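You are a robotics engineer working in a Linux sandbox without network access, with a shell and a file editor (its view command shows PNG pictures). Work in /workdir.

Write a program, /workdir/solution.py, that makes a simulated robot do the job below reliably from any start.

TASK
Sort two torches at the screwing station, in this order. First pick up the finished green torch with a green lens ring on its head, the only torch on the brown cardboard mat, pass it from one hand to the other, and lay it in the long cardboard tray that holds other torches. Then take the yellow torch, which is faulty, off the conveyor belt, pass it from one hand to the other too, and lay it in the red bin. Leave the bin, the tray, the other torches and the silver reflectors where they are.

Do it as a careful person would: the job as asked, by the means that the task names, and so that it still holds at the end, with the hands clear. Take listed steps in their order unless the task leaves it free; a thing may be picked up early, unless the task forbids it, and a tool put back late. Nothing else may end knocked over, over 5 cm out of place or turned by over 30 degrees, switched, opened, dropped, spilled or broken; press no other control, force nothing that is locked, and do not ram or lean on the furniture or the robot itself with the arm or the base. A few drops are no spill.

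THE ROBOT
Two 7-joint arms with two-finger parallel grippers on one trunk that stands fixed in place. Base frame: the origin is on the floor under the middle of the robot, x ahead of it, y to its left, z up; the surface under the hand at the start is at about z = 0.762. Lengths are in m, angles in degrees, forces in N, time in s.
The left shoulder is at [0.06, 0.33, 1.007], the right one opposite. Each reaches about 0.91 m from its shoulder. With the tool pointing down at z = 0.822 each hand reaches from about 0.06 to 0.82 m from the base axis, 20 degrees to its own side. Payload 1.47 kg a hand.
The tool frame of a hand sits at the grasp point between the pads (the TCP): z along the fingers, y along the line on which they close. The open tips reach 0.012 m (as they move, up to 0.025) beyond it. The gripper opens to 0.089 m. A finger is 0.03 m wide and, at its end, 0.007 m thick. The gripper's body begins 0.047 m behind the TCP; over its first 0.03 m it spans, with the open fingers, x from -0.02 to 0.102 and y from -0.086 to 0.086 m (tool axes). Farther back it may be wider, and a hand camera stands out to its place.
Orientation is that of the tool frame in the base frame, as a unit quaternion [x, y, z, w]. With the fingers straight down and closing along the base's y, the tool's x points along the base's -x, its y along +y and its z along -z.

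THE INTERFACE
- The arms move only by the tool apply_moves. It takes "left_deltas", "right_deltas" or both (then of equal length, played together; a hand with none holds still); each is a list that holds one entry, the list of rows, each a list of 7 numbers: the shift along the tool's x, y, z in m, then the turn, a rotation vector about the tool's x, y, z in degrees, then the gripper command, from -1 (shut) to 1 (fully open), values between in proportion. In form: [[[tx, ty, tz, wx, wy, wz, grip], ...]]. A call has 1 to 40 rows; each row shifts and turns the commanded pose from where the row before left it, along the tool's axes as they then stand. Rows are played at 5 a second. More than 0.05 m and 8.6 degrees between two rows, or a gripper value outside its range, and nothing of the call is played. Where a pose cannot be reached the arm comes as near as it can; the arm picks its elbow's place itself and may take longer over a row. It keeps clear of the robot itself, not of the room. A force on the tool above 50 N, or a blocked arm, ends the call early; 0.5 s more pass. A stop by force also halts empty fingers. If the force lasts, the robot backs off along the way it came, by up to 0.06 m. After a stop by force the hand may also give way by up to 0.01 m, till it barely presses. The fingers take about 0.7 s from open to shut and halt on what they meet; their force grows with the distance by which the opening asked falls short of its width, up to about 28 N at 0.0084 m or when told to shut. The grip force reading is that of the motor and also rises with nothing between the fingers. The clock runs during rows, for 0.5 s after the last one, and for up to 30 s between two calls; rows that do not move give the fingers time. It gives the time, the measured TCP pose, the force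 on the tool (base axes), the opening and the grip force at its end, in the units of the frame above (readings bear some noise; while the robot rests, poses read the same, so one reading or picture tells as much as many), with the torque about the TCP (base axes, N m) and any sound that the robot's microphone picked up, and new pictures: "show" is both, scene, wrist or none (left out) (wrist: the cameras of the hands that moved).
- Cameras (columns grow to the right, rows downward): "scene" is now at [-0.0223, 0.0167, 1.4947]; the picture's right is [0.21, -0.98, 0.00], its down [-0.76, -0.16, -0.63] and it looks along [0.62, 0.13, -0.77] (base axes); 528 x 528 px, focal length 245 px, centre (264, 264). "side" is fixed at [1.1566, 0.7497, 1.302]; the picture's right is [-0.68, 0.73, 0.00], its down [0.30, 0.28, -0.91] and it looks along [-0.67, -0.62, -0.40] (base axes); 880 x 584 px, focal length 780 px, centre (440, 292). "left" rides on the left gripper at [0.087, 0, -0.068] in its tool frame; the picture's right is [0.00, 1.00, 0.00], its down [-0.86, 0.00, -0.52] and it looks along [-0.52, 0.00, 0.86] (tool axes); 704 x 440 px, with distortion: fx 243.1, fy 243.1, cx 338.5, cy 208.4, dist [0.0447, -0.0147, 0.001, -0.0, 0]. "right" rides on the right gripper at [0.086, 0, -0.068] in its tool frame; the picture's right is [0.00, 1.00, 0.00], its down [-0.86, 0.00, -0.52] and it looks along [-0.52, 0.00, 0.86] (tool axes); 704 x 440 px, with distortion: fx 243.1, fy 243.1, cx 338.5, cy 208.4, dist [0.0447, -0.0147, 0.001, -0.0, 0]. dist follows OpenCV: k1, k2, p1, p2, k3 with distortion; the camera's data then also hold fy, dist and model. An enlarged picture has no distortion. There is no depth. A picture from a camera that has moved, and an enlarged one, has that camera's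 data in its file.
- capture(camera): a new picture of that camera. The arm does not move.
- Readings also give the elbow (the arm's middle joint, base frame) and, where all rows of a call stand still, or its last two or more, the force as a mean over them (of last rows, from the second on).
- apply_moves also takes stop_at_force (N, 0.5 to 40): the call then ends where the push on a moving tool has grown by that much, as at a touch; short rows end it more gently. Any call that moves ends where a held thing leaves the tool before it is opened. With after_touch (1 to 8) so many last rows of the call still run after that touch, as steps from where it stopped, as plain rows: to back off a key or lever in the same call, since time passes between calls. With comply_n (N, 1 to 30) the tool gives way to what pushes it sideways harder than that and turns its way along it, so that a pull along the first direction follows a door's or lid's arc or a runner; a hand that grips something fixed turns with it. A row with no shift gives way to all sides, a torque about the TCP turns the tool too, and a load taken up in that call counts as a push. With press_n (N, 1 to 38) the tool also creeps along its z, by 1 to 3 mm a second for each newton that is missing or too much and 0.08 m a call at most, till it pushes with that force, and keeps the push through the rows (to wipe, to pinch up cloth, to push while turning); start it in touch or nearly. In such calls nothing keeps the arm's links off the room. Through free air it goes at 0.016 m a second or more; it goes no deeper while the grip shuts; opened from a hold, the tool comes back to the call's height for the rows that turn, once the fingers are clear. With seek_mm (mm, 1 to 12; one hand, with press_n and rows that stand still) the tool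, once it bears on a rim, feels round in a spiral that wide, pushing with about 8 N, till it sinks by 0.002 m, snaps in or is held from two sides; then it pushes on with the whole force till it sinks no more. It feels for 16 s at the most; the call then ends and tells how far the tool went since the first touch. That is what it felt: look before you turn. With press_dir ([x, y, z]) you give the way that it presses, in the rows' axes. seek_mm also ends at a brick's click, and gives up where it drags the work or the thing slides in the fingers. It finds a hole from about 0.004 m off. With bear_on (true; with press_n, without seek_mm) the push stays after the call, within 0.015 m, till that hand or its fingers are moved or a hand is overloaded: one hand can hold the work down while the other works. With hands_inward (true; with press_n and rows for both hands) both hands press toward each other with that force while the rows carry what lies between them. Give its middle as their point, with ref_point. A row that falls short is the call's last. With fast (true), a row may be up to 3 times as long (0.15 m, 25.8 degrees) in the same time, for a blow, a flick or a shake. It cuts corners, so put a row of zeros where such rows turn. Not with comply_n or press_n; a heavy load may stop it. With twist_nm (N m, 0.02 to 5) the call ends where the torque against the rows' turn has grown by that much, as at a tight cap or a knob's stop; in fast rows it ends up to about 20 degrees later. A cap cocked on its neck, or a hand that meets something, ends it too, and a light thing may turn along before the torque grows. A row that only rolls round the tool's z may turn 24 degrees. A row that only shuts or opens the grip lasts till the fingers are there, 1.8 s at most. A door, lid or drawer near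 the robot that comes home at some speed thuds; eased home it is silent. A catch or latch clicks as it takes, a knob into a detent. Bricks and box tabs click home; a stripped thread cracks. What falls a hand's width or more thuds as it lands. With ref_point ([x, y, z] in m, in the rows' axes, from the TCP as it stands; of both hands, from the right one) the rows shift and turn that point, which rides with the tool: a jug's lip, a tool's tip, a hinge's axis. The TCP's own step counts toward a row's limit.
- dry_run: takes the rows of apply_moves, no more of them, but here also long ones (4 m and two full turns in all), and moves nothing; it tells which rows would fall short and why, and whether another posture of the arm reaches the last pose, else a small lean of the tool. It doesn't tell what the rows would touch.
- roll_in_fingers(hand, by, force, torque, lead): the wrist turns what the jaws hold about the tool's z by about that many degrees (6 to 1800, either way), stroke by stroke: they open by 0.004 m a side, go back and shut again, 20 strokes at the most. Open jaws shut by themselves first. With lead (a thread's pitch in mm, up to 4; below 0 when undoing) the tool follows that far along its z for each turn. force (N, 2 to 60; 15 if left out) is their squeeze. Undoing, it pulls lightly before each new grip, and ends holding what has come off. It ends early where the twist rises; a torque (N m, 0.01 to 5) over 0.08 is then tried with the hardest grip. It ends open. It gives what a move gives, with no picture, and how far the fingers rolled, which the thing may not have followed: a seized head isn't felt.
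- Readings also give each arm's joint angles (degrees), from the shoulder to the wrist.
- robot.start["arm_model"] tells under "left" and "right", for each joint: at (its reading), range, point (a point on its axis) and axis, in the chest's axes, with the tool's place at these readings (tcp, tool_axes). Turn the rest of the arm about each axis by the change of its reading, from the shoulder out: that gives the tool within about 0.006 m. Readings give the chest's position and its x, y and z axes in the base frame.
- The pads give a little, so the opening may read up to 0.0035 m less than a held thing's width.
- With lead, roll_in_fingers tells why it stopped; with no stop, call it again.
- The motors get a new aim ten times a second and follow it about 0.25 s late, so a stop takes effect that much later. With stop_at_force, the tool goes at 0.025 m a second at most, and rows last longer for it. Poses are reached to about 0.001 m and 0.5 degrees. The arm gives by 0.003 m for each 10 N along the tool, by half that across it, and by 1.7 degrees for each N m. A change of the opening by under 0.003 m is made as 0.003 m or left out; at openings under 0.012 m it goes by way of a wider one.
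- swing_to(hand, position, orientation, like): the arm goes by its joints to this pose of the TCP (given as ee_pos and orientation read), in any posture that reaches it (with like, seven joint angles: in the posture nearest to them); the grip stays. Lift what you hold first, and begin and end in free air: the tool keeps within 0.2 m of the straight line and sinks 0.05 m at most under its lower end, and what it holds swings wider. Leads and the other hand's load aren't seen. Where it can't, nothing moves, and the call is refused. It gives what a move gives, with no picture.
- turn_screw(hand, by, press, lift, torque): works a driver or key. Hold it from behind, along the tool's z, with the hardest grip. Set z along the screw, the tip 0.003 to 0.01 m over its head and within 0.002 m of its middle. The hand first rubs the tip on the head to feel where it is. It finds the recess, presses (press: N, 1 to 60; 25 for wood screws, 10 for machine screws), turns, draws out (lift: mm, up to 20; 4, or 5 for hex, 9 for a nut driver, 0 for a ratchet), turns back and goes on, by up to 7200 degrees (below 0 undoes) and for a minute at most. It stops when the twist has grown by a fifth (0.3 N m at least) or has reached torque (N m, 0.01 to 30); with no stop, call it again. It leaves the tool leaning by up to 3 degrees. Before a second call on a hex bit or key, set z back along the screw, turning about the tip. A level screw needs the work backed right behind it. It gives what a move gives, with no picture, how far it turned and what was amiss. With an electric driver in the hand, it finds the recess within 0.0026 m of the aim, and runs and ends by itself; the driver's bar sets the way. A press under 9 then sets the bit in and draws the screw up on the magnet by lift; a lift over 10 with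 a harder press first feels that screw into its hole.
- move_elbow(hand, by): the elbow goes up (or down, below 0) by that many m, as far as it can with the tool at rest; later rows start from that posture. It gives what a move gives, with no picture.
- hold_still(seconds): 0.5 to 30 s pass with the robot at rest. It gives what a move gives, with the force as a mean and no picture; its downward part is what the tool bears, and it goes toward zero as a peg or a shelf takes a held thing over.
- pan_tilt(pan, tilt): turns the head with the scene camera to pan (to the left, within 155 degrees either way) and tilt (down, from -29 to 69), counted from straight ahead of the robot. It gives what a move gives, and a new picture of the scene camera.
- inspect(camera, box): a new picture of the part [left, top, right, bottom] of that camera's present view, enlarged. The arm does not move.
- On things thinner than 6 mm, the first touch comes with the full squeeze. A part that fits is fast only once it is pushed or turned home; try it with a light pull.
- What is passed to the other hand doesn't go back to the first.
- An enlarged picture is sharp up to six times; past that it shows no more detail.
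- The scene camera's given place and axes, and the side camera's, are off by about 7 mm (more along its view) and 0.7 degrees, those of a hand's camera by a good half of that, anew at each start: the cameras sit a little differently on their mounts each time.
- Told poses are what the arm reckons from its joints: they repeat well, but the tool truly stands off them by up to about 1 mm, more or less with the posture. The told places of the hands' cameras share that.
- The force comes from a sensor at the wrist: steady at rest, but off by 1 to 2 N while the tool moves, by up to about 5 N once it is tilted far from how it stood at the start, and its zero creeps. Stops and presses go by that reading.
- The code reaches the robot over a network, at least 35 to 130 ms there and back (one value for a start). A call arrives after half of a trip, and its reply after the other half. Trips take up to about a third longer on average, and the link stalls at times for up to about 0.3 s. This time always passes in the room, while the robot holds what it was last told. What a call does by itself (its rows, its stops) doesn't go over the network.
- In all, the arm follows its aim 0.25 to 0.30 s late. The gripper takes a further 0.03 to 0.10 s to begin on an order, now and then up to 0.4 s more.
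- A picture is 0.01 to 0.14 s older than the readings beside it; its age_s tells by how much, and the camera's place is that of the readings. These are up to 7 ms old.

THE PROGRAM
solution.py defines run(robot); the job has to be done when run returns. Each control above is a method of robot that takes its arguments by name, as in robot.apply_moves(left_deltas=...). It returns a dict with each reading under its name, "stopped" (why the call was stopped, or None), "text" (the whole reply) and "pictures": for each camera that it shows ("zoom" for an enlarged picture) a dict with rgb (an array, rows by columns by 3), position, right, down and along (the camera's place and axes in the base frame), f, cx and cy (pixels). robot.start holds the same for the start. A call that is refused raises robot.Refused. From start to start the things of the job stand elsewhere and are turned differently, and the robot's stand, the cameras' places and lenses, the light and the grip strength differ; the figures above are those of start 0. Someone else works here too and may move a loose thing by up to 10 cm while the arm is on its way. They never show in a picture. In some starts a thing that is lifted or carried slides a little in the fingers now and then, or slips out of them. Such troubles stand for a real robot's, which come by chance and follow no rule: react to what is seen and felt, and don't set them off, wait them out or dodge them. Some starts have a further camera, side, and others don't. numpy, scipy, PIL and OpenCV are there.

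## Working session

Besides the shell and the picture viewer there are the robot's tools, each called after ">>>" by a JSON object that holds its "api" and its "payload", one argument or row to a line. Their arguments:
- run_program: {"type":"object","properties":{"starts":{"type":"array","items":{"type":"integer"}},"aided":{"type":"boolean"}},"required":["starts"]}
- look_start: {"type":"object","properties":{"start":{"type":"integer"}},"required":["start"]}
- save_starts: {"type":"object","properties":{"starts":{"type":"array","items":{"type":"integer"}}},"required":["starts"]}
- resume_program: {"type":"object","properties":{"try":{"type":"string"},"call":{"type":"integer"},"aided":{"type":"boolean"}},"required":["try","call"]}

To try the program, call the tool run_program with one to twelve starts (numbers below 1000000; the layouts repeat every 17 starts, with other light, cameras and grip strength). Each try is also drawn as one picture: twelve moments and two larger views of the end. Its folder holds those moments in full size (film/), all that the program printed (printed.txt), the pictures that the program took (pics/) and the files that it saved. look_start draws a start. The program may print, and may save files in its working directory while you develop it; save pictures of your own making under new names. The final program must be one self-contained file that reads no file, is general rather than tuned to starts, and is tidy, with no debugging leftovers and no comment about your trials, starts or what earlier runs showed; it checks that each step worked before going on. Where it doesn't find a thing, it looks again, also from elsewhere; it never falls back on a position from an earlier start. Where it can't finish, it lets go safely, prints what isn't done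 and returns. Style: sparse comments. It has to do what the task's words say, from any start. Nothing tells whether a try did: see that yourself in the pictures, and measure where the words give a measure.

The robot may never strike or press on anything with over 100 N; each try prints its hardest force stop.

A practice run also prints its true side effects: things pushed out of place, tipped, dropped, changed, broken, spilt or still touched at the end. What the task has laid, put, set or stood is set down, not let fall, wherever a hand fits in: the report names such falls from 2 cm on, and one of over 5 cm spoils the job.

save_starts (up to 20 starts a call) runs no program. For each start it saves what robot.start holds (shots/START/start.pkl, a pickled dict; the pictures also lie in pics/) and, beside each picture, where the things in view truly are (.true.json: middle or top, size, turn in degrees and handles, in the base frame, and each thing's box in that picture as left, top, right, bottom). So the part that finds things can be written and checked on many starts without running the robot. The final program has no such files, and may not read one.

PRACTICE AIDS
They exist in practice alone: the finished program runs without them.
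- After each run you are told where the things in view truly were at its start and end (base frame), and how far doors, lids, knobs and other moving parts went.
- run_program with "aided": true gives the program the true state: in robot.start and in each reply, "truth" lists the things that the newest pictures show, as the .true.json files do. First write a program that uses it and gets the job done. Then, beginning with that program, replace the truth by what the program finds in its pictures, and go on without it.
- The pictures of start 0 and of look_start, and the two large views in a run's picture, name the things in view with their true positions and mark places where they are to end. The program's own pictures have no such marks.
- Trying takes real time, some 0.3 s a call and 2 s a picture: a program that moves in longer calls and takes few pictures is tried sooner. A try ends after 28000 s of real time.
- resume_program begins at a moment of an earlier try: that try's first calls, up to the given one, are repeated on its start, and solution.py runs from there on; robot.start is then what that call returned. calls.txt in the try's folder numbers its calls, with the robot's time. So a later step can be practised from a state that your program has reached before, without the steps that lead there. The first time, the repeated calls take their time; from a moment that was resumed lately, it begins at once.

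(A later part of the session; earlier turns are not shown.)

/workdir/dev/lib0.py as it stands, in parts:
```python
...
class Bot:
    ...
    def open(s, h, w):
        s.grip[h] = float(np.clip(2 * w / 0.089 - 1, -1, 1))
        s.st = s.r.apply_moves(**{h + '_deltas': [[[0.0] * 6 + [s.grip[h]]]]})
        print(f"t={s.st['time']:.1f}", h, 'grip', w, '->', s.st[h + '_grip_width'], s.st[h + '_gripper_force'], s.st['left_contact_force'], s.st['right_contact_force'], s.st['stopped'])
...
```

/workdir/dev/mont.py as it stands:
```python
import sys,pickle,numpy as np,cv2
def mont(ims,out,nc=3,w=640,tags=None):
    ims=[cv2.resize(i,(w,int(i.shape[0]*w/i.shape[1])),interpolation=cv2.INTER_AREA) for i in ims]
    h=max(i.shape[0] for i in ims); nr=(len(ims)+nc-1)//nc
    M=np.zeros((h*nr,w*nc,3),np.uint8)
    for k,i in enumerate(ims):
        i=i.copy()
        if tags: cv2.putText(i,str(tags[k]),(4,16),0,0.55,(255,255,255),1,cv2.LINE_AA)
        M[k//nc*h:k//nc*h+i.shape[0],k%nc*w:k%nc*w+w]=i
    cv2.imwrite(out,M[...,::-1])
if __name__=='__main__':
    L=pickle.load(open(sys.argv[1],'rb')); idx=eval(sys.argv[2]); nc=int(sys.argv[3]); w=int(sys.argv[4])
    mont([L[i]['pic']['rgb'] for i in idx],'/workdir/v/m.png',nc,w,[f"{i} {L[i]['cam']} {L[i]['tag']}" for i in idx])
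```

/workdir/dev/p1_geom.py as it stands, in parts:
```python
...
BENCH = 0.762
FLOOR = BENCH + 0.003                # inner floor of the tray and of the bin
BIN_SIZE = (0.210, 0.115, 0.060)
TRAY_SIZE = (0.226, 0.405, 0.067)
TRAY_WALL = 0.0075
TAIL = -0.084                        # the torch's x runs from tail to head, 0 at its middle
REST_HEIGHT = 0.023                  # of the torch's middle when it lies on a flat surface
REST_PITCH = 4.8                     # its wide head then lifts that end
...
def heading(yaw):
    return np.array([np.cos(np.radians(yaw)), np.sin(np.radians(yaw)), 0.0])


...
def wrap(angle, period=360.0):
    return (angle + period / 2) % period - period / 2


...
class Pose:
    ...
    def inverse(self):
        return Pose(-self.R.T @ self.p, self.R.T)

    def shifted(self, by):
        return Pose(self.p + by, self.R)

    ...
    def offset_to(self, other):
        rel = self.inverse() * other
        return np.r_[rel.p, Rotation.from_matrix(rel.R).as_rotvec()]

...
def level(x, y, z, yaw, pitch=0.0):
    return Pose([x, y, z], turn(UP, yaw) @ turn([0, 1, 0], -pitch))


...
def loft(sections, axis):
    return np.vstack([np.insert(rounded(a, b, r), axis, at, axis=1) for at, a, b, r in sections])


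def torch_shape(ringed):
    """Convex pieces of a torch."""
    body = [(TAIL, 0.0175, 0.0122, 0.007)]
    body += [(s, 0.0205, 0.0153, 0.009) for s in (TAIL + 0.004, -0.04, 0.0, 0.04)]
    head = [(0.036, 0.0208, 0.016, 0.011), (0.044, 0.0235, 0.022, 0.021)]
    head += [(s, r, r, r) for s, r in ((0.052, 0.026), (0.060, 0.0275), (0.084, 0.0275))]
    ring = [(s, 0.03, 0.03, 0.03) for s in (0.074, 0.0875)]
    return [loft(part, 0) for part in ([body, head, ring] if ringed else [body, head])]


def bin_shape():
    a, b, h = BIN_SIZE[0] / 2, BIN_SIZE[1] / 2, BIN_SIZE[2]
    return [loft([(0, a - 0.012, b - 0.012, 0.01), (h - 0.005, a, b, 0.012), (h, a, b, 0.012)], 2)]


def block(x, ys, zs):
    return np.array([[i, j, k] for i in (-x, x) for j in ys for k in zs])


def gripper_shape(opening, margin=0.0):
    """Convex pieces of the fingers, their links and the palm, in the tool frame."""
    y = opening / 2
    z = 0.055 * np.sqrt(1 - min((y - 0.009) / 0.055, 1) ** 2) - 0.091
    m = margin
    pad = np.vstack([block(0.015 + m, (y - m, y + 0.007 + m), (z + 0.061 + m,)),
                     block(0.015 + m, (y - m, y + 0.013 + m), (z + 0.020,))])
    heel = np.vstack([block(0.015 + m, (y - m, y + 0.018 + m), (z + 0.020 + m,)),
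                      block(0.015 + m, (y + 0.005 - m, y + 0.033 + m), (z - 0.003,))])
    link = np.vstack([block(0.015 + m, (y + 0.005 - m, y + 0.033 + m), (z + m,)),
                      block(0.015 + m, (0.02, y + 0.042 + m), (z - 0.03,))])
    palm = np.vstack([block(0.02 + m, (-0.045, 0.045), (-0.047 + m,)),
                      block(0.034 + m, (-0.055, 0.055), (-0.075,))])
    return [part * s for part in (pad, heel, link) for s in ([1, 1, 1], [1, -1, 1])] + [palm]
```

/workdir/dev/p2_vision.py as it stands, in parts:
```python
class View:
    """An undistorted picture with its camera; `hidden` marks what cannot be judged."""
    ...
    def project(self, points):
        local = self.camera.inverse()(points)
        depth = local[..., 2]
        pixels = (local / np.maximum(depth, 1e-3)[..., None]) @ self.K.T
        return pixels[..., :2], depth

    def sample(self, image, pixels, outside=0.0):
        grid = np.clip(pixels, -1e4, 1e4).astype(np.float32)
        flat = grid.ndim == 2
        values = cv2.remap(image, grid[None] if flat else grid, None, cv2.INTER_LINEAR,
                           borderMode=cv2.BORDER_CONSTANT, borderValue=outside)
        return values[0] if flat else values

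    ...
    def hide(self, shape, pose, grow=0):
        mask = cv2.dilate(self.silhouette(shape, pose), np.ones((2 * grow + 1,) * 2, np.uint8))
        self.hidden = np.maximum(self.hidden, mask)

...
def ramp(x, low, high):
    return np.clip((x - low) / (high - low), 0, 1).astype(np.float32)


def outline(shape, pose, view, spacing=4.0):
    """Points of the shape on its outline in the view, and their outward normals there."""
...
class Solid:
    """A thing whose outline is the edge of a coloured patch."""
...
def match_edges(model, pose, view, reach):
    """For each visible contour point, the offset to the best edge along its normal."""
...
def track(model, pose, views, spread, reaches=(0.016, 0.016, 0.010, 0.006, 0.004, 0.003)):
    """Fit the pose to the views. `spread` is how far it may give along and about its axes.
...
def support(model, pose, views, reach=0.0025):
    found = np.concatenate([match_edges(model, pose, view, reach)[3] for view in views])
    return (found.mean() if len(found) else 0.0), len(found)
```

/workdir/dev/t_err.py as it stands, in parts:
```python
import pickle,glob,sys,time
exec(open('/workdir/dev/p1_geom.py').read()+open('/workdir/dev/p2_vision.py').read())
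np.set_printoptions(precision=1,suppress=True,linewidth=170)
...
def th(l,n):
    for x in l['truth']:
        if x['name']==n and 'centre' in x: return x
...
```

View /workdir/v/m.png

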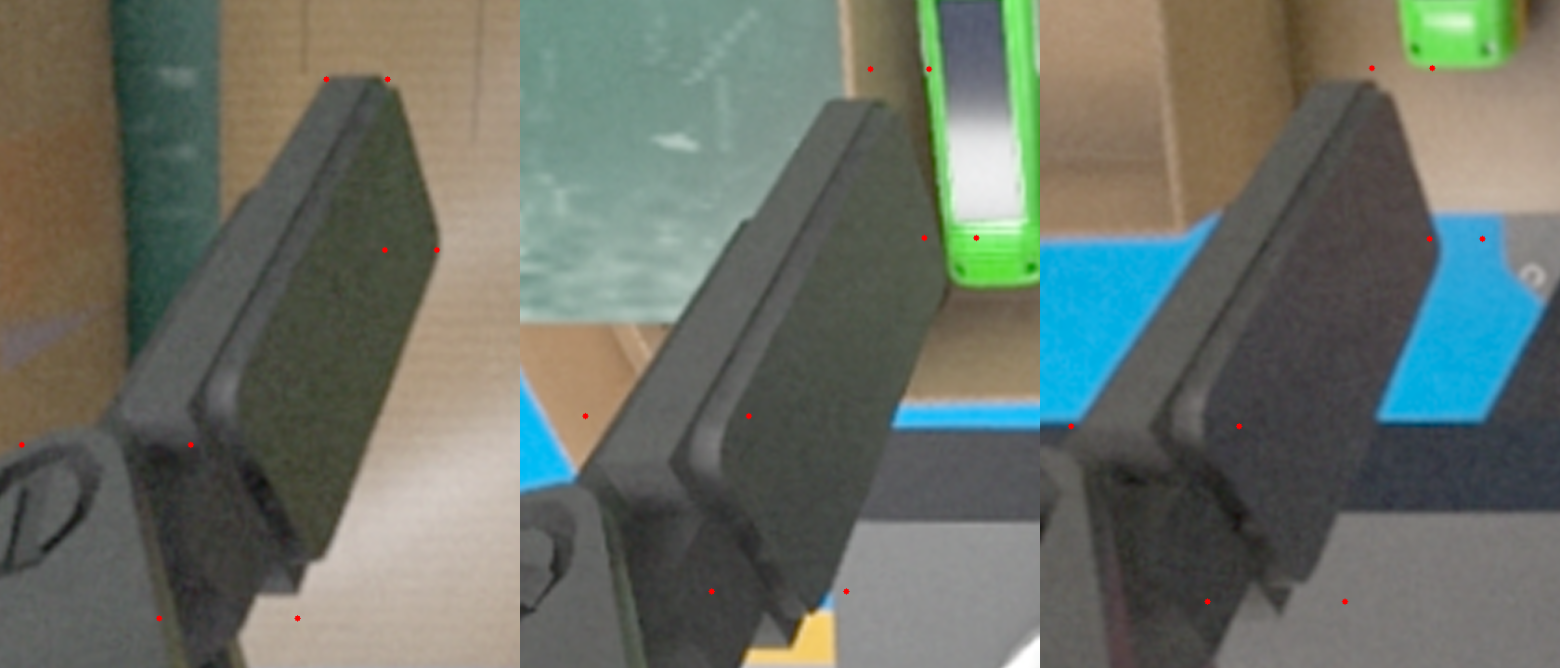

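```bash
cd /workdir && cat > dev/p3_calib.py <<'E'
class Fingers:
    """The dark ends of the fingers, given in the frame that `to_tool` leads from."""

    def __init__(self, opening, to_tool):
        y, tip = opening / 2, finger_root(opening) + 0.061
        end = np.vstack([block(0.0145, (y,), (tip - 0.001, tip - 0.038)),
                         block(0.016, (y + 0.002, y + 0.006), (tip,)),
                         block(0.016, (y + 0.002, y + 0.008), (tip - 0.038,))])
        self.shape = [to_tool.inverse()(end * side) for side in ([1, 1, 1], [1, -1, 1])]
        self.to_tool, self.limit = to_tool, tip - 0.032

    def contour(self, pose, view):
        points, normals = outline(self.shape, pose, view, 2.0)
        keep = self.to_tool(points)[:, 2] > self.limit
        return points[keep], normals[keep]

    def edges(self, view, lines):
        v = view.sample(view.rgb, lines).max(axis=2)
        inside, outside = (v[:, :-4] + v[:, 1:-3]) / 2, (v[:, 3:-1] + v[:, 4:]) / 2
        return np.tanh((outside - inside) / 35) * (1 - ramp(v[:, :-4], 70, 100))


def mount_error(shots):
    """The hand camera's true pose relative to its told one, from (picture, tool, opening)."""
    views = [View(picture) for picture, _, _ in shots]
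    _, tool, opening = shots[-1]
    fingers = Fingers(opening, tool.inverse() * views[-1].camera)
    origin = Pose(np.zeros(3), np.eye(3))
    for view in views:
        view.camera = origin
    fits = [track(fingers, origin.shifted([dx, dy, 0]), views, [0.01] * 3 + [0.05, 0.05, 0.3],
                  (0.006, 0.005, 0.003, 0.002, 0.001, 0.001))[0]
            for dx in (-0.004, 0, 0.004) for dy in (-0.004, 0, 0.004)]
    share, pose = max(((support(fingers, fit, views, 0.001)[0], fit) for fit in fits),
                      key=lambda pair: pair[0])
    return (pose.inverse() if share > 0.4 and np.linalg.norm(pose.p) < 0.016 else origin), share


E
python3 - <<'E'
s=open('/workdir/dev/p1_geom.py').read()
s=s.replace('''def gripper_shape(opening, margin=0.0):''','''def finger_root(opening):
    """Tool z of the fingers' joints, which swing forward as the gripper closes."""
    return 0.055 * np.sqrt(1 - min((opening / 2 - 0.009) / 0.055, 1) ** 2) - 0.091


def gripper_shape(opening, margin=0.0):''')
s=s.replace('''    y = opening / 2
    z = 0.055 * np.sqrt(1 - min((y - 0.009) / 0.055, 1) ** 2) - 0.091
    m = margin
''','''    y, z, m = opening / 2, finger_root(opening), margin
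''')
s=s.replace("block(0.034 + m, (-0.055, 0.055), (-0.075,))","block(0.034 + m, (-0.055, 0.055), (-0.055, -0.075))")
open('/workdir/dev/p1_geom.py','w').write(s)
E
cat > dev/t_cal.py <<'E'
import sys; sys.path.insert(0,'/workdir/dev')
from t_err import *
import t_err
exec(open('/workdir/dev/p3_calib.py').read())
G=Solid(torch_shape(True),'plastic'); Y=Solid(torch_shape(False),'plastic'); B=Solid(bin_shape(),'red')
E=[]
for d in sorted(glob.glob('/workdir/runs/003_*')):
    L=pickle.load(open(d+'/log.pkl','rb')); out=[]
    st=pickle.load(open('/workdir/shots/'+d.split('start')[1]+'/start.pkl','rb'))
    fix={}
    for i,h in enumerate(('left','right')):
        a=(st['pictures'][h],tool(st,h),st[h+'_grip_width']); b=(L[i]['pic'],tool(L[i]['st'],h),L[i]['st'][h+'_grip_width'])
        r=[mount_error(x) for x in ([a],[b],[a,b])]; fix[h]=r[-1][0]
        print('   ',h,[f'{x.p*1000} {s:.2f}' for x,s in r])
    e=[]
    for i,n,M in [(1,'green-ringed torch',G),(2,'green-ringed torch',G),(3,'green-ringed torch',G),(1,'reject bin',B),(17,'unscrewed torch',Y),(18,'unscrewed torch',Y)]:
        x=th(L[i],n); l=L[i]; h=l['cam']
        v=View(l['pic']); v.camera=v.camera*fix[h]; v.hide(gripper_shape(l['st'][h+'_grip_width'],0.001),tool(l['st'],h)); c=x['centre']
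        T=level(c[0],c[1],BENCH,x['yaw']+90) if M is B else level(*c,x['yaw']+90,90-x['tilt'])
        P,s,k=track(M,T.shifted([0.008,-0.008,0]),[v],[.03,.03,.02,1,1,10] if M is not B else [.03,.03,.02,.1,.1,10])
        out.append(f"{(P.p-T.p)*1000} {s:.2f}"); e.append((P.p-T.p)*1000)
    E.append(e); print(d[-6:],' | '.join(out))
print(np.mean(E,0).ravel(),'\n',np.std(E,0).ravel())
A=[]
for d in glob.glob('/workdir/shots/*'):
    st=pickle.load(open(d+'/start.pkl','rb'))
    for h in('left','right'):
        x,s=mount_error([(st['pictures'][h],tool(st,h),st[h+'_grip_width'])]); A.append([*x.p*1000,s*100])
A=np.array(A); print(A.mean(0),A.std(0),A.min(0),A.max(0))
E
python3 dev/t_cal.py
```

```text
    left ['[-3.4 -1.6  2.9] 0.71', '[-3.  -0.7  2.7] 0.79', '[-3.1 -0.7  2.8] 0.74']
    right ['[ 1.9  1.7 -5.8] 0.72', '[ 1.3  0.3 -6.3] 0.85', '[ 1.3  0.3 -6.4] 0.78']
start1 [0.5 2.7 2.9] 1.00 | [-0.2  2.1  2.9] 1.00 | [-1.   0.9  1.9] 1.00 | [3.9 4.9 9. ] 1.00 | [0.8 0.3 2.8] 1.00 | [ 0.2  0.7 -0.6] 1.00
    left ['[-1.3 -0.9  7.1] 0.67', '[ 0.1 -0.8  7. ] 0.73', '[ 0.3 -1.   7.4] 0.70']
    right ['[ 3.5  1.7 -5.1] 0.66', '[ 1.7  1.6 -6.3] 0.88', '[ 1.7  1.4 -6.2] 0.75']
start2 [0.2 1.8 3.6] 1.00 | [-0.5  1.4  3.1] 1.00 | [-1.6  0.2  1.5] 1.00 | [ 1.5  3.3 13.6] 1.00 | [0.2 0.9 0.9] 1.00 | [-0.2  0.3  0.1] 1.00
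    left ['[-3.5 -0.3 11.2] 0.65', '[-4.9  0.9 10.5] 0.78', '[-4.9  0.9 10.5] 0.69']
    right ['[ 1.5  2.4 -1.7] 0.80', '[ 2.9  2.7 -0.5] 0.85', '[ 2.9  2.7 -0.6] 0.81']
start3 [0.1 1.9 3.6] 0.96 | [-1.   1.7  2.7] 1.00 | [-1.4  0.6  2. ] 1.00 | [ 4.5  5.8 12.4] 1.00 | [-0.4  0.4  0.5] 1.00 | [-0.2  0.6 -0.8] 1.00
    left ['[-2.5  0.6  1.2] 0.73', '[-2.   1.9  1.8] 0.72', '[-2.1  1.7  1.8] 0.72']
    right ['[2.9 2.  5.1] 0.63', '[2.8 0.5 4.6] 0.79', '[2.8 0.4 4.6] 0.72']
start4 [0.6 0.9 2. ] 0.92 | [0.5 0.4 1.6] 1.00 | [-1.2 -0.2 -0. ] 1.00 | [ 3.5 -1.1 13.7] 0.93 | [0.  0.1 1.4] 1.00 | [-0.4  0.6 -0.2] 1.00
    left ['[2.8 2.3 0.3] 0.82', '[3.8 3.6 0.7] 0.66', '[3.9 3.5 0.6] 0.73']
    right ['[-1.3  1.3  7.1] 0.66', '[-1.2 -0.1  5.5] 0.81', '[-1.2 -0.   5.5] 0.69']
start5 [0.6 1.8 2.3] 0.92 | [0.3 1.4 2.1] 1.00 | [-1.3  0.3  0.2] 1.00 | [ 4.1  2.4 10.9] 1.00 | [1.2 0.6 0.6] 1.00 | [0.4 0.3 0.3] 1.00
    left ['[-0.6  2.9 -1.3] 0.75', '[ 1.3  3.3 -1.6] 0.79', '[ 1.3  3.3 -1.6] 0.76']
    right ['[ 1.8 -1.   3.8] 0.63', '[ 1.2 -1.8  3.9] 0.73', '[ 1.2 -1.9  3.9] 0.68']
start6 [0.8 0.  2.2] 0.91 | [ 0.1 -0.3  2.2] 1.00 | [-0.9 -0.9  1.6] 1.00 | [ 5.9 -0.7 12.6] 1.00 | [-0.6  0.2  2.4] 1.00 | [-1.  -0.   0.5] 1.00
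[ 0.5  1.5  2.8 -0.1  1.1  2.4 -1.2  0.2  1.2  3.9  2.4 12.   0.2  0.4  1.4 -0.2  0.4 -0.1] 
 [0.2 0.9 0.7 0.5 0.8 0.5 0.2 0.6 0.8 1.3 2.6 1.6 0.6 0.3 0.9 0.5 0.3 0.5]
[ 0.   0.1  0.8 71.6] [2.4 2.5 4.4 7.9] [-4.7 -6.6 -9.2 54.3] [ 6.3  6.2 11.2 85.5]
```

```bash
cd /workdir && cat > dev/t_size.py <<'E'
import sys; sys.path.insert(0,'/workdir/dev')
from t_err import *
from mont import mont
exec(open('/workdir/dev/p3_calib.py').read())
Vb=[];Vt=[]
for d in sorted(glob.glob('/workdir/runs/003_*')):
    L=pickle.load(open(d+'/log.pkl','rb')); fix={}
    for i,h in enumerate(('left','right')): fix[h]=mount_error([(L[i]['pic'],tool(L[i]['st'],h),L[i]['st'][h+'_grip_width'])])[0]
    for idx,n,V in(((1,2,28,29,31),'reject bin',Vb),((0,13,16),'cardboard tray',Vt)):
        x=[th(l,n) for l in L if th(l,n)][0]
        for i in idx:
            l=L[i];h=l['cam']; v=View(l['pic']); v.camera=v.camera*fix[h]; v.hide(gripper_shape(l['st'][h+'_grip_width'],0.001),tool(l['st'],h))
            v.hidden=np.maximum(v.hidden,cv2.dilate(v.plastic,np.ones((5,5))))
            V.append((v,level(*x['centre'][:2],BENCH,x['yaw']+90)))
def sc(M,V,r): 
    o=[match_edges(M,T,v,r) for v,T in V]; return np.mean([np.mean(np.where(f,np.minimum(abs(of)/l,1),1)) for _,_,of,f,l in o if len(f)])
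for a in(0.105,0.1065,0.108,0.1095):
    print('bin',a,[f"{b}:{sc(Solid([loft([(0,a-0.012,b-0.012,0.01),(0.056,a,b,0.012),(0.06,a,b,0.012)],2)],'red'),Vb,0.005):.3f}" for b in(0.0575,0.059,0.0605,0.062)])
for r in (0.006,0.009,0.012,0.015): print(r,sc(Solid([loft([(0,0.095,0.048,0.01),(0.056,0.108,0.0605,r),(0.06,0.108,0.0605,r)],2)],'red'),Vb,0.005))
for a in(0.108,0.1105,0.113,0.1155):
    print('tray',a,[f"{b}:{sc(Solid([loft([(0,a,b,0.001),(0.067,a,b,0.001)],2)],'card'),Vt,0.008):.3f}" for b in(0.1975,0.2,0.2025,0.205)])
v,T=Vb[6]; g=np.stack(np.meshgrid(np.arange(0.13,-0.13,-0.0005),np.arange(0.08,-0.08,-0.0005),indexing='ij'),-1)
ims=[]
for v,T in (Vb[5],Vb[9]):
  for z in(0.003,0.06):
    im=v.sample(v.rgb,v.project(T(np.dstack([g,np.full(g.shape[:2],z)])))[0]); im=np.clip(im*1.3,0,255).astype(np.uint8); im[::20,::20]=255; ims.append(im)
mont(ims,'v/m.png',4,320)
E
python3 dev/t_size.py
```

```text
bin 0.105 ['0.0575:0.605', '0.059:0.457', '0.0605:0.397', '0.062:0.472']
bin 0.1065 ['0.0575:0.478', '0.059:0.329', '0.0605:0.272', '0.062:0.353']
bin 0.108 ['0.0575:0.394', '0.059:0.248', '0.0605:0.196', '0.062:0.291']
bin 0.1095 ['0.0575:0.456', '0.059:0.315', '0.0605:0.279', '0.062:0.382']
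0.006 0.22054527281578454
0.009 0.20565565726718285
0.012 0.19580328935286748
0.015 0.20633150804326675
tray 0.108 ['0.1975:0.670', '0.2:0.659', '0.2025:0.679', '0.205:0.713']
tray 0.1105 ['0.1975:0.503', '0.2:0.491', '0.2025:0.513', '0.205:0.547']
tray 0.113 ['0.1975:0.424', '0.2:0.414', '0.2025:0.436', '0.205:0.472']
tray 0.1155 ['0.1975:0.549', '0.2:0.541', '0.2025:0.563', '0.205:0.598']
```

View /workdir/v/m.png

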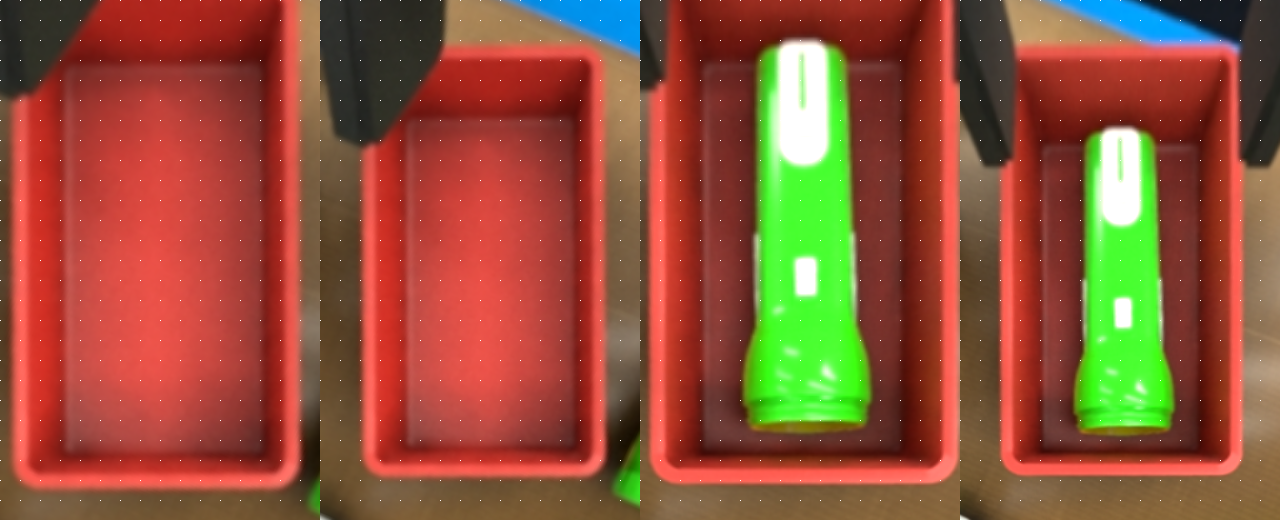

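```bash
cd /workdir && python3 - <<'E'
s=open('dev/p1_geom.py').read()
s=s.replace('''BIN_SIZE = (0.210, 0.115, 0.060)
TRAY_SIZE = (0.226, 0.405, 0.067)
TRAY_WALL = 0.0075
''','')
a=s.index('def torch_shape'); b=s.index('def block')
s=s[:a]+'''def torch_shape(ringed, on_side=False):
    """Convex pieces of a torch."""
    body = [(TAIL, 0.0175, 0.0122, 0.007)]
    body += [(s, 0.0205, 0.0153, 0.009) for s in (TAIL + 0.004, -0.04, 0.0, 0.04)]
    head = [(0.036, 0.0208, 0.016, 0.011), (0.044, 0.0235, 0.022, 0.021)]
    head += [(s, r, r, r) for s, r in ((0.052, 0.026), (0.060, 0.0275), (0.084, 0.0275))]
    ring = [(s, 0.03, 0.03, 0.03) for s in (0.074, 0.0875)]
    order = [0, 2, 1] if on_side else [0, 1, 2]
    return [loft(part, 0)[:, order] for part in ([body, head, ring] if ringed else [body, head])]


'''+s[b:]
open('dev/p1_geom.py','w').write(s)
E
cat > dev/p4_find.py <<'E'
def search(view, feature, template, z, centre, radius, yaws, cell, count):
    """Best places (score, x, y, yaw) for a template in the view as seen from above at height z."""
    n = int((radius + template.size) / cell)
    steps = np.arange(-n, n + 1) * cell
    x, y = np.meshgrid(centre[0] + steps, centre[1] + steps, indexing="ij")
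    pixels, depth = view.project(np.dstack([x, y, np.full_like(x, z)]))
    hidden = np.maximum(view.sample(view.hidden, pixels, 1.0), depth < 0.02)
    plan = (view.sample(feature, pixels) * (1 - hidden) + 0.4 * hidden).astype(np.float32)
    m = int(template.size / cell)
    u, v = np.meshgrid(*[np.arange(-m, m + 1) * cell] * 2, indexing="ij")
    scores = []
    for yaw in yaws:
        c, s, _ = heading(yaw)
        inside, around = template.regions(c * u + s * v, c * v - s * u)
        kernel = inside / inside.sum() - 0.7 * around / around.sum()
        scores.append(cv2.filter2D(plan, -1, kernel.astype(np.float32)))
    best, which = np.max(scores, axis=0), np.argmax(scores, axis=0)
    best[np.hypot(x - centre[0], y - centre[1]) > radius] = -1
    places = []
    for _ in range(count):
        at = np.unravel_index(best.argmax(), best.shape)
        if best[at] < 0.3:
            break
        places.append((best[at], x[at], y[at], yaws[which[at]]))
        best[np.hypot(x - x[at], y - y[at]) < 0.03] = -1
    return places


class Box(Solid):
    """An open box standing on the bench; a torch is laid along its x."""

    def __init__(self, name, colour, half, height, corner, taper, floor):
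        a, b = half
        super().__init__([loft([(0, a - taper, b - taper, corner), (height - 0.004, a, b, corner),
                                (height, a, b, corner)], 2)], colour)
        self.name, self.half, self.height, self.floor = name, np.array(half), height, floor
        self.size = np.hypot(a, b) + 0.03
        self.pose = None

    def regions(self, u, v):
        out = np.maximum(np.abs(u) - self.half[0], np.abs(v) - self.half[1])
        return out < 0, (out > 0) & (out < 0.025)

    def find(self, view, centre, radius):
        feature = np.maximum(getattr(view, self.colour), view.plastic * (self.colour == "card"))
        fits = []
        for score, x, y, yaw in search(view, feature, self, BENCH + self.height, centre, radius,
                                       np.arange(-90, 90, 4), 0.006, 4):
            fit = self.follow(view, level(x, y, BENCH, yaw), 0.03)
            if fit and self.plausible(view, fit[0]):
                fits.append((score + fit[1], fit[0]))
        return max(fits, key=lambda pair: pair[0])[1] if fits else None

    def follow(self, view, pose, give):
        pose, share, count = track(self, pose, [view], [give, give, 2e-4, 0.02, 0.02, 400 * give])
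        pose = level(*pose.p[:2], BENCH, wrap(pose.yaw, 180))
        return (pose, share) if count > 20 and share > self.least_share else None

    def holds(self, point, margin=0.0):
        if self.pose is None:
            return False
        return bool((np.abs(self.pose.inverse()(point)[:2]) < self.half + margin).all())

    def clearance(self, points):
        """Least distance of the points from the walls."""
        local = self.pose.inverse()(points)
        from_wall = np.abs((np.abs(local[:, :2]) - self.half).max(1) + 0.004) - 0.004
        return np.maximum(from_wall, local[:, 2] - self.height).min()


class Bin(Box):
    least_share = 0.6

    def __init__(self):
        super().__init__("red bin", "red", (0.108, 0.0605), 0.060, 0.012, 0.010, (0.096, 0.049))

    def plausible(self, view, pose):
        return True

    def free_spots(self, view):
        return [0.0]


class Tray(Box):
    least_share = 0.35

    def __init__(self):
        super().__init__("tray", "card", (0.113, 0.201), 0.067, 0.001, 0.0, (0.105, 0.194))

    def content(self, view, pose, feature):
        """Positions along the tray, and how much of the feature lies across it at each."""
        along = np.arange(-0.18, 0.181, 0.004)
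        v, u = np.meshgrid(along, np.arange(-0.085, 0.086, 0.005), indexing="ij")
        pixels = view.project(pose(np.dstack([u, v, np.full_like(u, 0.035)])))[0]
        seen = view.sample(view.hidden, pixels, 1.0) < 0.3
        return along, (view.sample(feature, pixels) * seen).sum(1) / np.maximum(seen.sum(1), 1)

    def plausible(self, view, pose):
        cardboard = self.content(view, pose, view.card)[1]
        torches = self.content(view, pose, view.plastic)[1]
        return (cardboard > 0.8).mean() > 0.15 and (torches > 0.3).mean() > 0.08

    def free_spots(self, view):
        """Places along the tray, the roomiest first."""
        along, filled = self.content(view, self.pose, 1 - view.card)
        taken = np.r_[along[filled > 0.2], -self.floor[1], self.floor[1]]
        room = np.abs(along[:, None] - taken).min(1)
        spots = []
        while len(spots) < 3:
            spots.append(along[room.argmax()])
            room[np.abs(along - spots[-1]) < 0.04] = -1
        return spots


class Torch:
    size = 0.11

    def __init__(self, name, colour, ringed):
        self.name, self.colour = name, colour
        self.models = [Solid(torch_shape(ringed, on_side), "plastic") for on_side in (False, True)]
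        self.pose = None

    @staticmethod
    def regions(u, v):
        out = np.maximum(np.abs(u) + TAIL, np.abs(v) - np.interp(u, (0.036, 0.056), (0.021, 0.028)))
        panel = (np.abs(v) < 0.013) & (u > -0.064) & (u < 0.028)
        return (out < 0) & ~panel, (out > 0.002) & (out < 0.016)

    def candidates(self, view, centre, radius, count, raised=False):
        """Torches of any kind in the view as (pose, share of the outline that fits)."""
        rest = BENCH + REST_HEIGHT
        starts = [(0.0, REST_PITCH)]
        spread = [0.03, 0.03, 0.003, 0.5, 1, 15]
        if raised:
            starts += [(0.035, REST_PITCH), (0.025, 25), (0.025, -20)]
            spread = [0.03, 0.03, 0.02, 0.5, 12, 15]
        found = []
        for _, x, y, yaw in search(view, view.plastic, self, rest, centre, radius,
                                   np.arange(-180, 180, 10), 0.004, count):
            fits = []
            for up, pitch in starts:
                ray = view.camera.p - [x, y, rest]
                p = np.array([x, y, rest]) + ray * up / ray[2]
                for flip in (0, 180):
                    for model in self.models[:1 + raised]:
                        pose, share, seen = track(model, level(*p, yaw + flip, pitch), [view], spread)
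                        if seen > 12 and pose.p[2] > rest - 0.015:
                            fits.append((share * self.fill(view, pose) ** 0.5
                                         - 3 * max(pose.p[2] - rest - 0.004, 0) ** 1.25, share, pose))
            if fits:
                _, share, pose = max(fits, key=lambda fit: fit[0])
                if share > 0.45 and self.fill(view, pose) > 0.55:
                    found.append((pose, share))
        found.sort(key=lambda pair: -pair[1])
        return [a for i, a in enumerate(found) if not any(alike(a[0], b[0]) for b in found[:i])]

    def fill(self, view, pose):
        """How much of the head and the tail has torch colour."""
        return min(patch(view, view.plastic, pose, (0.045, 0.075), 0.012, 0.022, 0.7) + 0.15,
                   patch(view, view.plastic, pose, (-0.08, -0.067), 0.017, 0.012, 0.7) + 0.4, 1.0)

    def right_colour(self, view, pose):
        """A torch has its own colour on the face with the dark panel, the other one underneath."""
        yellow = patch(view, view.yellow, pose, (0.045, 0.068), 0.014, 0.024, 0.5)
        if 0.2 < yellow < 0.6:
            return True
        panel = patch(view, view.plastic, pose, (-0.035, 0.008), 0.006, 0.016, 0.0) < 0.55
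        return ((yellow >= 0.6) == panel) == (self.colour == "yellow")


def patch(view, feature, pose, span, half_width, height, unseen):
    """Mean of a feature over a patch on a torch's upper face."""
    points = [[u, v, height] for u in np.linspace(*span, 6) for v in np.linspace(-1, 1, 5) * half_width]
    pixels = view.project(pose(points))[0]
    seen = view.sample(view.hidden, pixels, 1.0) < 0.3
    return view.sample(feature, pixels)[seen].mean() if seen.sum() > 5 else unseen


def alike(a, b):
    offset = a.offset_to(b)
    return abs(offset[0]) < 0.05 and abs(offset[1]) < 0.024 and abs(wrap(a.yaw - b.yaw, 180)) < 20


def on_cardboard(view, pose):
    """Share of cardboard in what lies around a torch, the bin aside."""
    points = [[u, v, -0.02] for u in np.linspace(-0.1, 0.1, 15) for v in (-0.06, -0.045, 0.045, 0.06)]
    pixels = view.project(pose(points))[0]
    counts = (1 - view.sample(view.red, pixels)) * (1 - view.sample(view.hidden, pixels, 1.0))
    return view.sample(view.card, pixels) @ counts / max(counts.sum(), 5)


E
cat > dev/common.py <<'E'
import pickle,glob,sys,time,json,os
exec(''.join(open(f'/workdir/dev/{n}.py').read() for n in ('p1_geom','p2_vision','p3_calib','p4_find')))
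from mont import mont
np.set_printoptions(precision=1,suppress=True,linewidth=170)
def tool(st,h): return Pose(st[h+'_ee_pos'],Rotation.from_quat(st[h+'_orientation']).as_matrix())
def mk(pic,st,h,fix=None):
    v=View(pic)
    if fix is not None: v.camera=v.camera*fix
    if h in('left','right'): v.hide(gripper_shape(st[h+'_grip_width'],0.002),tool(st,h))
    return v
def th(T,n):
    for x in T:
        if x['name']==n and 'centre' in x: return x
    for x in T:
        if n in x['name'] and 'top' in x: return dict(x,centre=x['top'])
def draw(v,items):
    im=v.rgb.astype(np.uint8).copy(); im[v.hidden>0.3]=im[v.hidden>0.3]//2+[0,0,90]
    for model,pose in items:
        pts,nr,off,found,lim=match_edges(model,pose,v,0.0025)
        for p,f in zip(v.project(pose(pts))[0],found): cv2.circle(im,tuple(np.round(p).astype(int)),1,(255,255,255) if f else (255,0,255),-1)
    return im
E
cat > dev/t_find.py <<'E'
from common import *
def err(P,x): return 'None' if P is None else f"{(P.p-x['centre'])[:2]*1000}{wrap(P.yaw-x['yaw']-90,180):.0f}"
for d in sorted(glob.glob('/workdir/shots/*'),key=lambda s:int(s.split('/')[-1])):
    st=pickle.load(open(d+'/start.pkl','rb')); T=json.load(open(d+'/pics/000_scene.true.json'))['things']
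    v=mk(st['pictures']['scene'],st,'scene'); t0=time.time()
    tr,b=Tray(),Bin(); G=Torch('g','green',True); Y=Torch('y','yellow',False)
    tr.pose=tr.find(v,(0.55,0.05),0.65); b.pose=b.find(v,(0.55,0.05),0.65)
    C=G.candidates(v,(0.55,0.05),0.65,30)
    g=[(p,s) for p,s in C if G.right_colour(v,p) and not tr.holds(p.p) and on_cardboard(v,p)>0.5]
    y=[(p,s) for p,s in C if Y.right_colour(v,p) and not tr.holds(p.p)]
    print(d.split('/')[-1],'T',err(tr.pose,th(T,'cardboard tray')),tr.pose and f"{support(tr,tr.pose,[v])[0]:.2f} {tr.free_spots(v)[0]:.2f}",'B',err(b.pose,th(T,'reject bin')),len(C),'G',[err(p,th(T,'green-ringed torch')) for p,s in g],'Y',[err(p,th(T,'unscrewed torch')) for p,s in y],f'{time.time()-t0:.1f}s')
E
cd dev && python3 t_find.py
```

```text
0 T [ 6.  -6.3]-0 0.89 -0.09 B [ 4.5 -5.8]-0 18 G ['[ 7.8 -5.5]-0'] Y ['[ 4.4 -5.7]1', '[ 21. 547.]43', '[371.6 106.1]1', '[278.9 208.3]62', '[-15.9 574.6]-5'] 1.2s
1 T [  21.  -343.1]83 0.37 -0.11 B [  1. -10.]-0 14 G ['[ -5.8 308.5]8'] Y ['[ 1.  -5.7]-0', '[327.8 188.2]10', '[-315.1  171.5]75', '[369.3 110.3]0'] 1.2s
2 T [   4.8 -156.6]3 0.42 0.05 B [-3.6  4.7]1 15 G ['[-43.9 348. ]3'] Y ['[-6.9  9.7]1', '[-382.9  345. ]18', '[363.6 126. ]2', '[276.7 246.1]56', '[365.1 297.7]-0', '[ 20.1 552.8]65'] 1.2s
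3 T None None B [ 12.9 -12.1]-0 17 G ['[17.2 -5.8]-0'] Y ['[26.3 -2.3]1', '[ 51.3 567.2]60', '[-79.2 356.7]-78', '[393.5 113.3]1', '[-431.2  318.3]86', '[-356.   354.2]23'] 1.1s
4 T [   7.  -189.4]-6 0.55 0.06 B [22.5 -8.1]1 13 G [] Y ['[38.1 -0.9]1', '[ 60.  572.7]60', '[-361.2  335.2]20', '[326.8 225.9]52', '[-396.8  316. ]60'] 1.2s
5 T [  -6.8 -185.4]2 0.62 0.08 B [-13.8  -4.2]1 17 G ['[-52.7 343.5]2'] Y ['[-17.1   1.6]1', '[280.8 218.4]37', '[347.2 119.1]4', '[-378.1  347.6]16', '[329.4 269.7]11', '[-450.8  302.9]86', '[289.3 173.5]-3', '[-24.  452.9]59'] 1.1s
6 T None None B [  3.4 -13.5]-1 15 G ['[  5.4 -10.2]0'] Y ['[ 3.  -7.4]1', '[ 37.  556.5]59', '[-363.6  344.4]21', '[379.3 108.5]2', '[309.3 198.4]28', '[355.9 237.8]10'] 1.2s
7 T [ -51.9 -393.8]-90 0.42 -0.05 B [0.5 8.4]-0 18 G [] Y ['[5.2 8.3]1', '[372.5 122.8]2', '[-366.8  485.7]20', '[286.4 241. ]59', '[-443.8  440.3]88', '[360.7 292.2]-0', '[-95.9 239.7]54', '[-370.4  430.5]-8', '[-10.1 590.5]-5'] 1.2s
8 T [  11.8 -193.4]3 0.54 0.09 B [-0.9  0.3]-1 14 G ['[-39.4 335.8]3'] Y ['[-3.6 -2.1]-1', '[367.1 113.4]-1', '[358.5 145.3]18', '[-360.5  340. ]17', '[-435.6  294.6]84'] 1.2s
9 T None None B [  2.3 -16. ]-0 15 G ['[  6.7 -15.9]-0', '[-33.4 321.7]2'] Y ['[  0.3 -18.9]-1', '[-356.6  329.2]19', '[362.   90.7]-0', '[276.9 207.2]61', '[-430.1  280.2]83'] 1.2s
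10 T [  28.7 -179.1]5 0.53 0.06 B [11.3  5.3]1 18 G [] Y ['[14.5  8.7]1', '[ 47.1 570.8]60', '[ 29.1 467.1]82', '[390.  124.3]1', '[28.9 58.1]-41', '[-367.9  338.1]23', '[354.5 172.4]13'] 1.2s
11 T [  24.7 -221.3]-1 0.36 0.07 B [-7.1  2.7]0 14 G ['[-51.9 364.4]1'] Y ['[-9.6  3.4]1', '[352.9 115.8]4', '[287.7 219.8]30', '[-374.9  366.2]17', '[290.9 151.9]-34', '[304.  183.6]1', '[-447.5  321.4]84'] 1.1s
12 T [  37.9 -144.7]5 0.43 0.05 B [17.3 -4.3]-1 18 G ['[-14. 349.]3'] Y ['[41.1 -1.1]1', '[ 75.5 574.8]60', '[428.1 114.8]1', '[364.8 214.1]24', '[-340.5  359.7]22', '[422.6 176.2]-78', '[-415.9  309.8]84'] 1.1s
13 T [ -18.6 -178.1]-5 0.56 0.08 B [-11.    1.2]-1 13 G ['[-51.7 335.4]2'] Y ['[329.7 107. ]12', '[-29.   -2.7]-1', '[-10.5 449.4]82', '[-374.1  336.8]18'] 1.1s
14 T None None B [ 8.4 -5.7]-1 15 G ['[ 9.4 -3.5]0', '[-34.6 336.9]2'] Y ['[ 34.5 551. ]59', '[11.5 -2.9]0', '[ 48.9 146.7]90', '[-373.2  323.4]24', '[374.5 112. ]0', '[289.7 226.3]59'] 1.2s
15 T [ -19.6 -187.3]-8 0.65 0.06 B [ -8.4 -10.7]1 12 G [] Y ['[-9.1 -8.3]0', '[-372.6  332.4]16', '[304.7 185.5]10', '[360.9 110.2]1'] 1.2s
16 T None None B [10.9  0.5]0 16 G ['[13.3  1.9]0', '[-26.  264.8]2'] Y ['[ 44.1 561.5]61', '[8.4 2. ]0', '[-339.2  123.6]67', '[393.1 119.9]5', '[351.  150.5]11', '[  2.2 589.5]-4'] 1.2s
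117 T [   0.3 -181.3]-7 0.64 0.06 B [ 4.7 -5.1]1 17 G [] Y ['[ 1.9 -4. ]-0', '[-352.5  345.7]18', '[363.  170.1]9', '[16.2 42.8]-40', '[ 36.9 537.6]63', '[377.4 109.7]0'] 1.2s
118 T None None B [ 7.  -0.8]1 16 G ['[8.7 3.6]1', '[-56.5 267.3]2'] Y ['[ 1.6 10. ]1', '[-348.7  116. ]75', '[373.3 126.8]3', '[289.3 249.9]61', '[363.1 299. ]-1'] 1.2s
119 T [ -23.9 -328.3]86 0.50 0.05 B [15.  14.9]1 16 G [] Y ['[29.3 20.9]2', '[-450.8  426.6]87', '[ 58.3 169. ]-78', '[-37.5 551.2]12', '[-315.4  427.7]90', '[-381.   444.9]-13', '[313.1 247.8]60', '[-385.9  452.8]24', '[-385.2  403.9]-6', '[-427.1  403.3]64'] 1.1s
120 T [ 4.1 -0.5]-0 0.91 0.09 B [2.8 1.3]-0 15 G ['[5.8 1.2]0'] Y ['[0.8 2.6]1', '[ 34.7 562. ]56', '[322.7 246.5]18', '[363. 116.]1', '[290.6 168.7]-87'] 1.1s
121 T None None B [8.4 2.8]0 16 G ['[9.8 1.6]0', '[-33.1 339. ]3'] Y ['[6.3 2.1]1', '[370.1 115. ]1', '[305.1 214.6]30', '[-355.4  340.9]18', '[-322.2  316.3]68', '[294.8 162. ]-86', '[366.3 183.6]-77', '[370.2 255.8]20'] 1.1s
122 T [  -3.7 -177.9]-4 0.69 0.06 B [ 8.2 14.4]-1 15 G ['[-35.7 350.3]3'] Y ['[ 3.7 16.5]1', '[362.7 132.9]5', '[-323.5  329.6]69', '[-432.7  307.9]86'] 1.1s
123 T None None B [-3.5 -4.6]1 14 G ['[-0.6 -4.7]0'] Y ['[-6.3 -4. ]0', '[ 23.6 548.1]59', '[302.2 202.5]21', '[-365.3  339.8]19', '[365.6 111.6]2', '[367.4 175.7]87', '[314.3 150.7]71'] 1.1s
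124 T [   3.7 -166. ]2 0.55 0.06 B [ 2.  15.3]1 15 G ['[-47.8 346.7]3'] Y ['[-18.1  18.7]1', '[331.4 136. ]4', '[245.6 232.9]59', '[ 23.5 166.3]89', '[282.7 272.3]14', '[-370.3  293.8]-9'] 1.2s
125 T None None B [ 3.8 -4.7]-2 20 G ['[ 6.7 -2.6]-0', '[-32.7 341.4]2'] Y ['[ 5.4 -4. ]-0', '[ 40.6 555.6]59', '[-353.8  349. ]18', '[295.  231.4]59', '[367.9 276.9]-1', '[337.  176.8]-0', '[-430.9  301.8]84', '[359.5 104.3]3', '[  2.6 586.2]-2'] 1.2s
126 T [0.8 0.3]0 0.88 -0.09 B [ 7.8 -5.8]1 16 G ['[ 7.8 -2.5]1'] Y ['[6.8 0.5]1', '[361.7 111.3]4', '[286.2 219.9]48', '[356.2 273.8]8', '[-93.5 236.7]59'] 1.2s
127 T [  -4.4 -172.3]-7 0.61 0.06 B [8.7 6.9]-1 18 G [] Y ['[ 6.  10.6]0', '[ 38.3 569.4]59', '[380.7 127. ]3', '[-360.8  356.7]23', '[290.3 232.1]59', '[376.1 296.3]-2', '[-85.  248.7]66'] 1.2s
128 T [  -5.2 -173.1]-8 0.44 0.06 B [2.8 5.3]0 16 G ['[-32.7 346.6]2'] Y ['[4.1 8. ]1', '[361.9 119.2]3', '[281.9 241.4]58', '[-95.2 252. ]66', '[-432.   306.4]86'] 1.2s
129 T [  17.  -146.7]5 0.61 0.03 B [3.7 1.5]0 15 G [] Y ['[8.  4.2]1', '[363.1 115.6]2', '[384.8 185.9]-87', '[-434.5  304.3]84', '[-324.3  323.1]70', '[329.5 226.2]18', '[-361.3  289.4]-7'] 1.1s
130 T [ -18.4 -225. ]-2 0.38 0.07 B [-6.1 -4.2]-0 16 G [] Y ['[-4.3 -4. ]0', '[ 27.4 551.5]58', '[-99.6 347. ]-77', '[352.8 101.3]3', '[-385.8  360.8]21', '[269.2 208.6]53', '[355.4 270.9]-1', '[-369.6  316.8]-6'] 1.1s
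131 T [  32.3 -185.2]5 0.53 0.06 B [16.1 -3.4]0 13 G [] Y ['[20.8  0.4]1', '[397.  117.4]2', '[-369.6  326.8]22', '[296.1 218. ]60', '[363.3 283. ]0'] 1.1s
132 T [   8.5 -205.7]4 0.51 0.06 B [ -3.1 -16.9]-0 18 G ['[-48.6 321.1]2'] Y ['[-12.7 -16.8]0', '[338.8  93.5]3', '[-114.6  318.4]-77', '[-11.3 431. ]84', '[-108.1  232.2]71', '[-340.4  298.1]70', '[296.9 171.1]11'] 1.1s
133 T [  21.  -172.4]3 0.66 0.06 B [8.6 3.2]-1 15 G ['[-25.6 353.1]2'] Y ['[ 56.5 577.3]58', '[ 8.2 10.2]0', '[-348.5  360.8]19', '[374.9 122. ]2', '[343.8 178.9]2'] 1.1s
134 T [ -27.2 -172.8]-6 0.67 0.06 B [-19.1   6.6]1 16 G ['[-60.4 335.7]2'] Y ['[-37.6   3. ]0', '[-28.1 451.6]83', '[319.6 120.9]4', '[-347.9  314.8]69', '[-456.1  290.9]84', '[301.4 149.1]7'] 1.1s
135 T None None B [13.2  4.7]0 18 G ['[14.7  5.6]1', '[-48.2 265.7]1'] Y ['[13.5  6.8]1', '[ 38.5 564.9]59', '[-82.7 256.4]65', '[-342.5  124.4]69', '[388.  124.4]1', '[296.3 235.9]52', '[362.5 284.1]5', '[  0.1 593.5]-3'] 1.1s
136 T [-12.2   1.9]0 0.90 -0.09 B [-11.1   1.9]0 17 G ['[-7.8  2.8]0'] Y ['[-21.6   4.7]1', '[298.4 185.7]2', '[253.1 237.1]59', '[336.2 119.1]2', '[ -0.6 537.2]58', '[312.4 280.7]-0'] 1.1s
```

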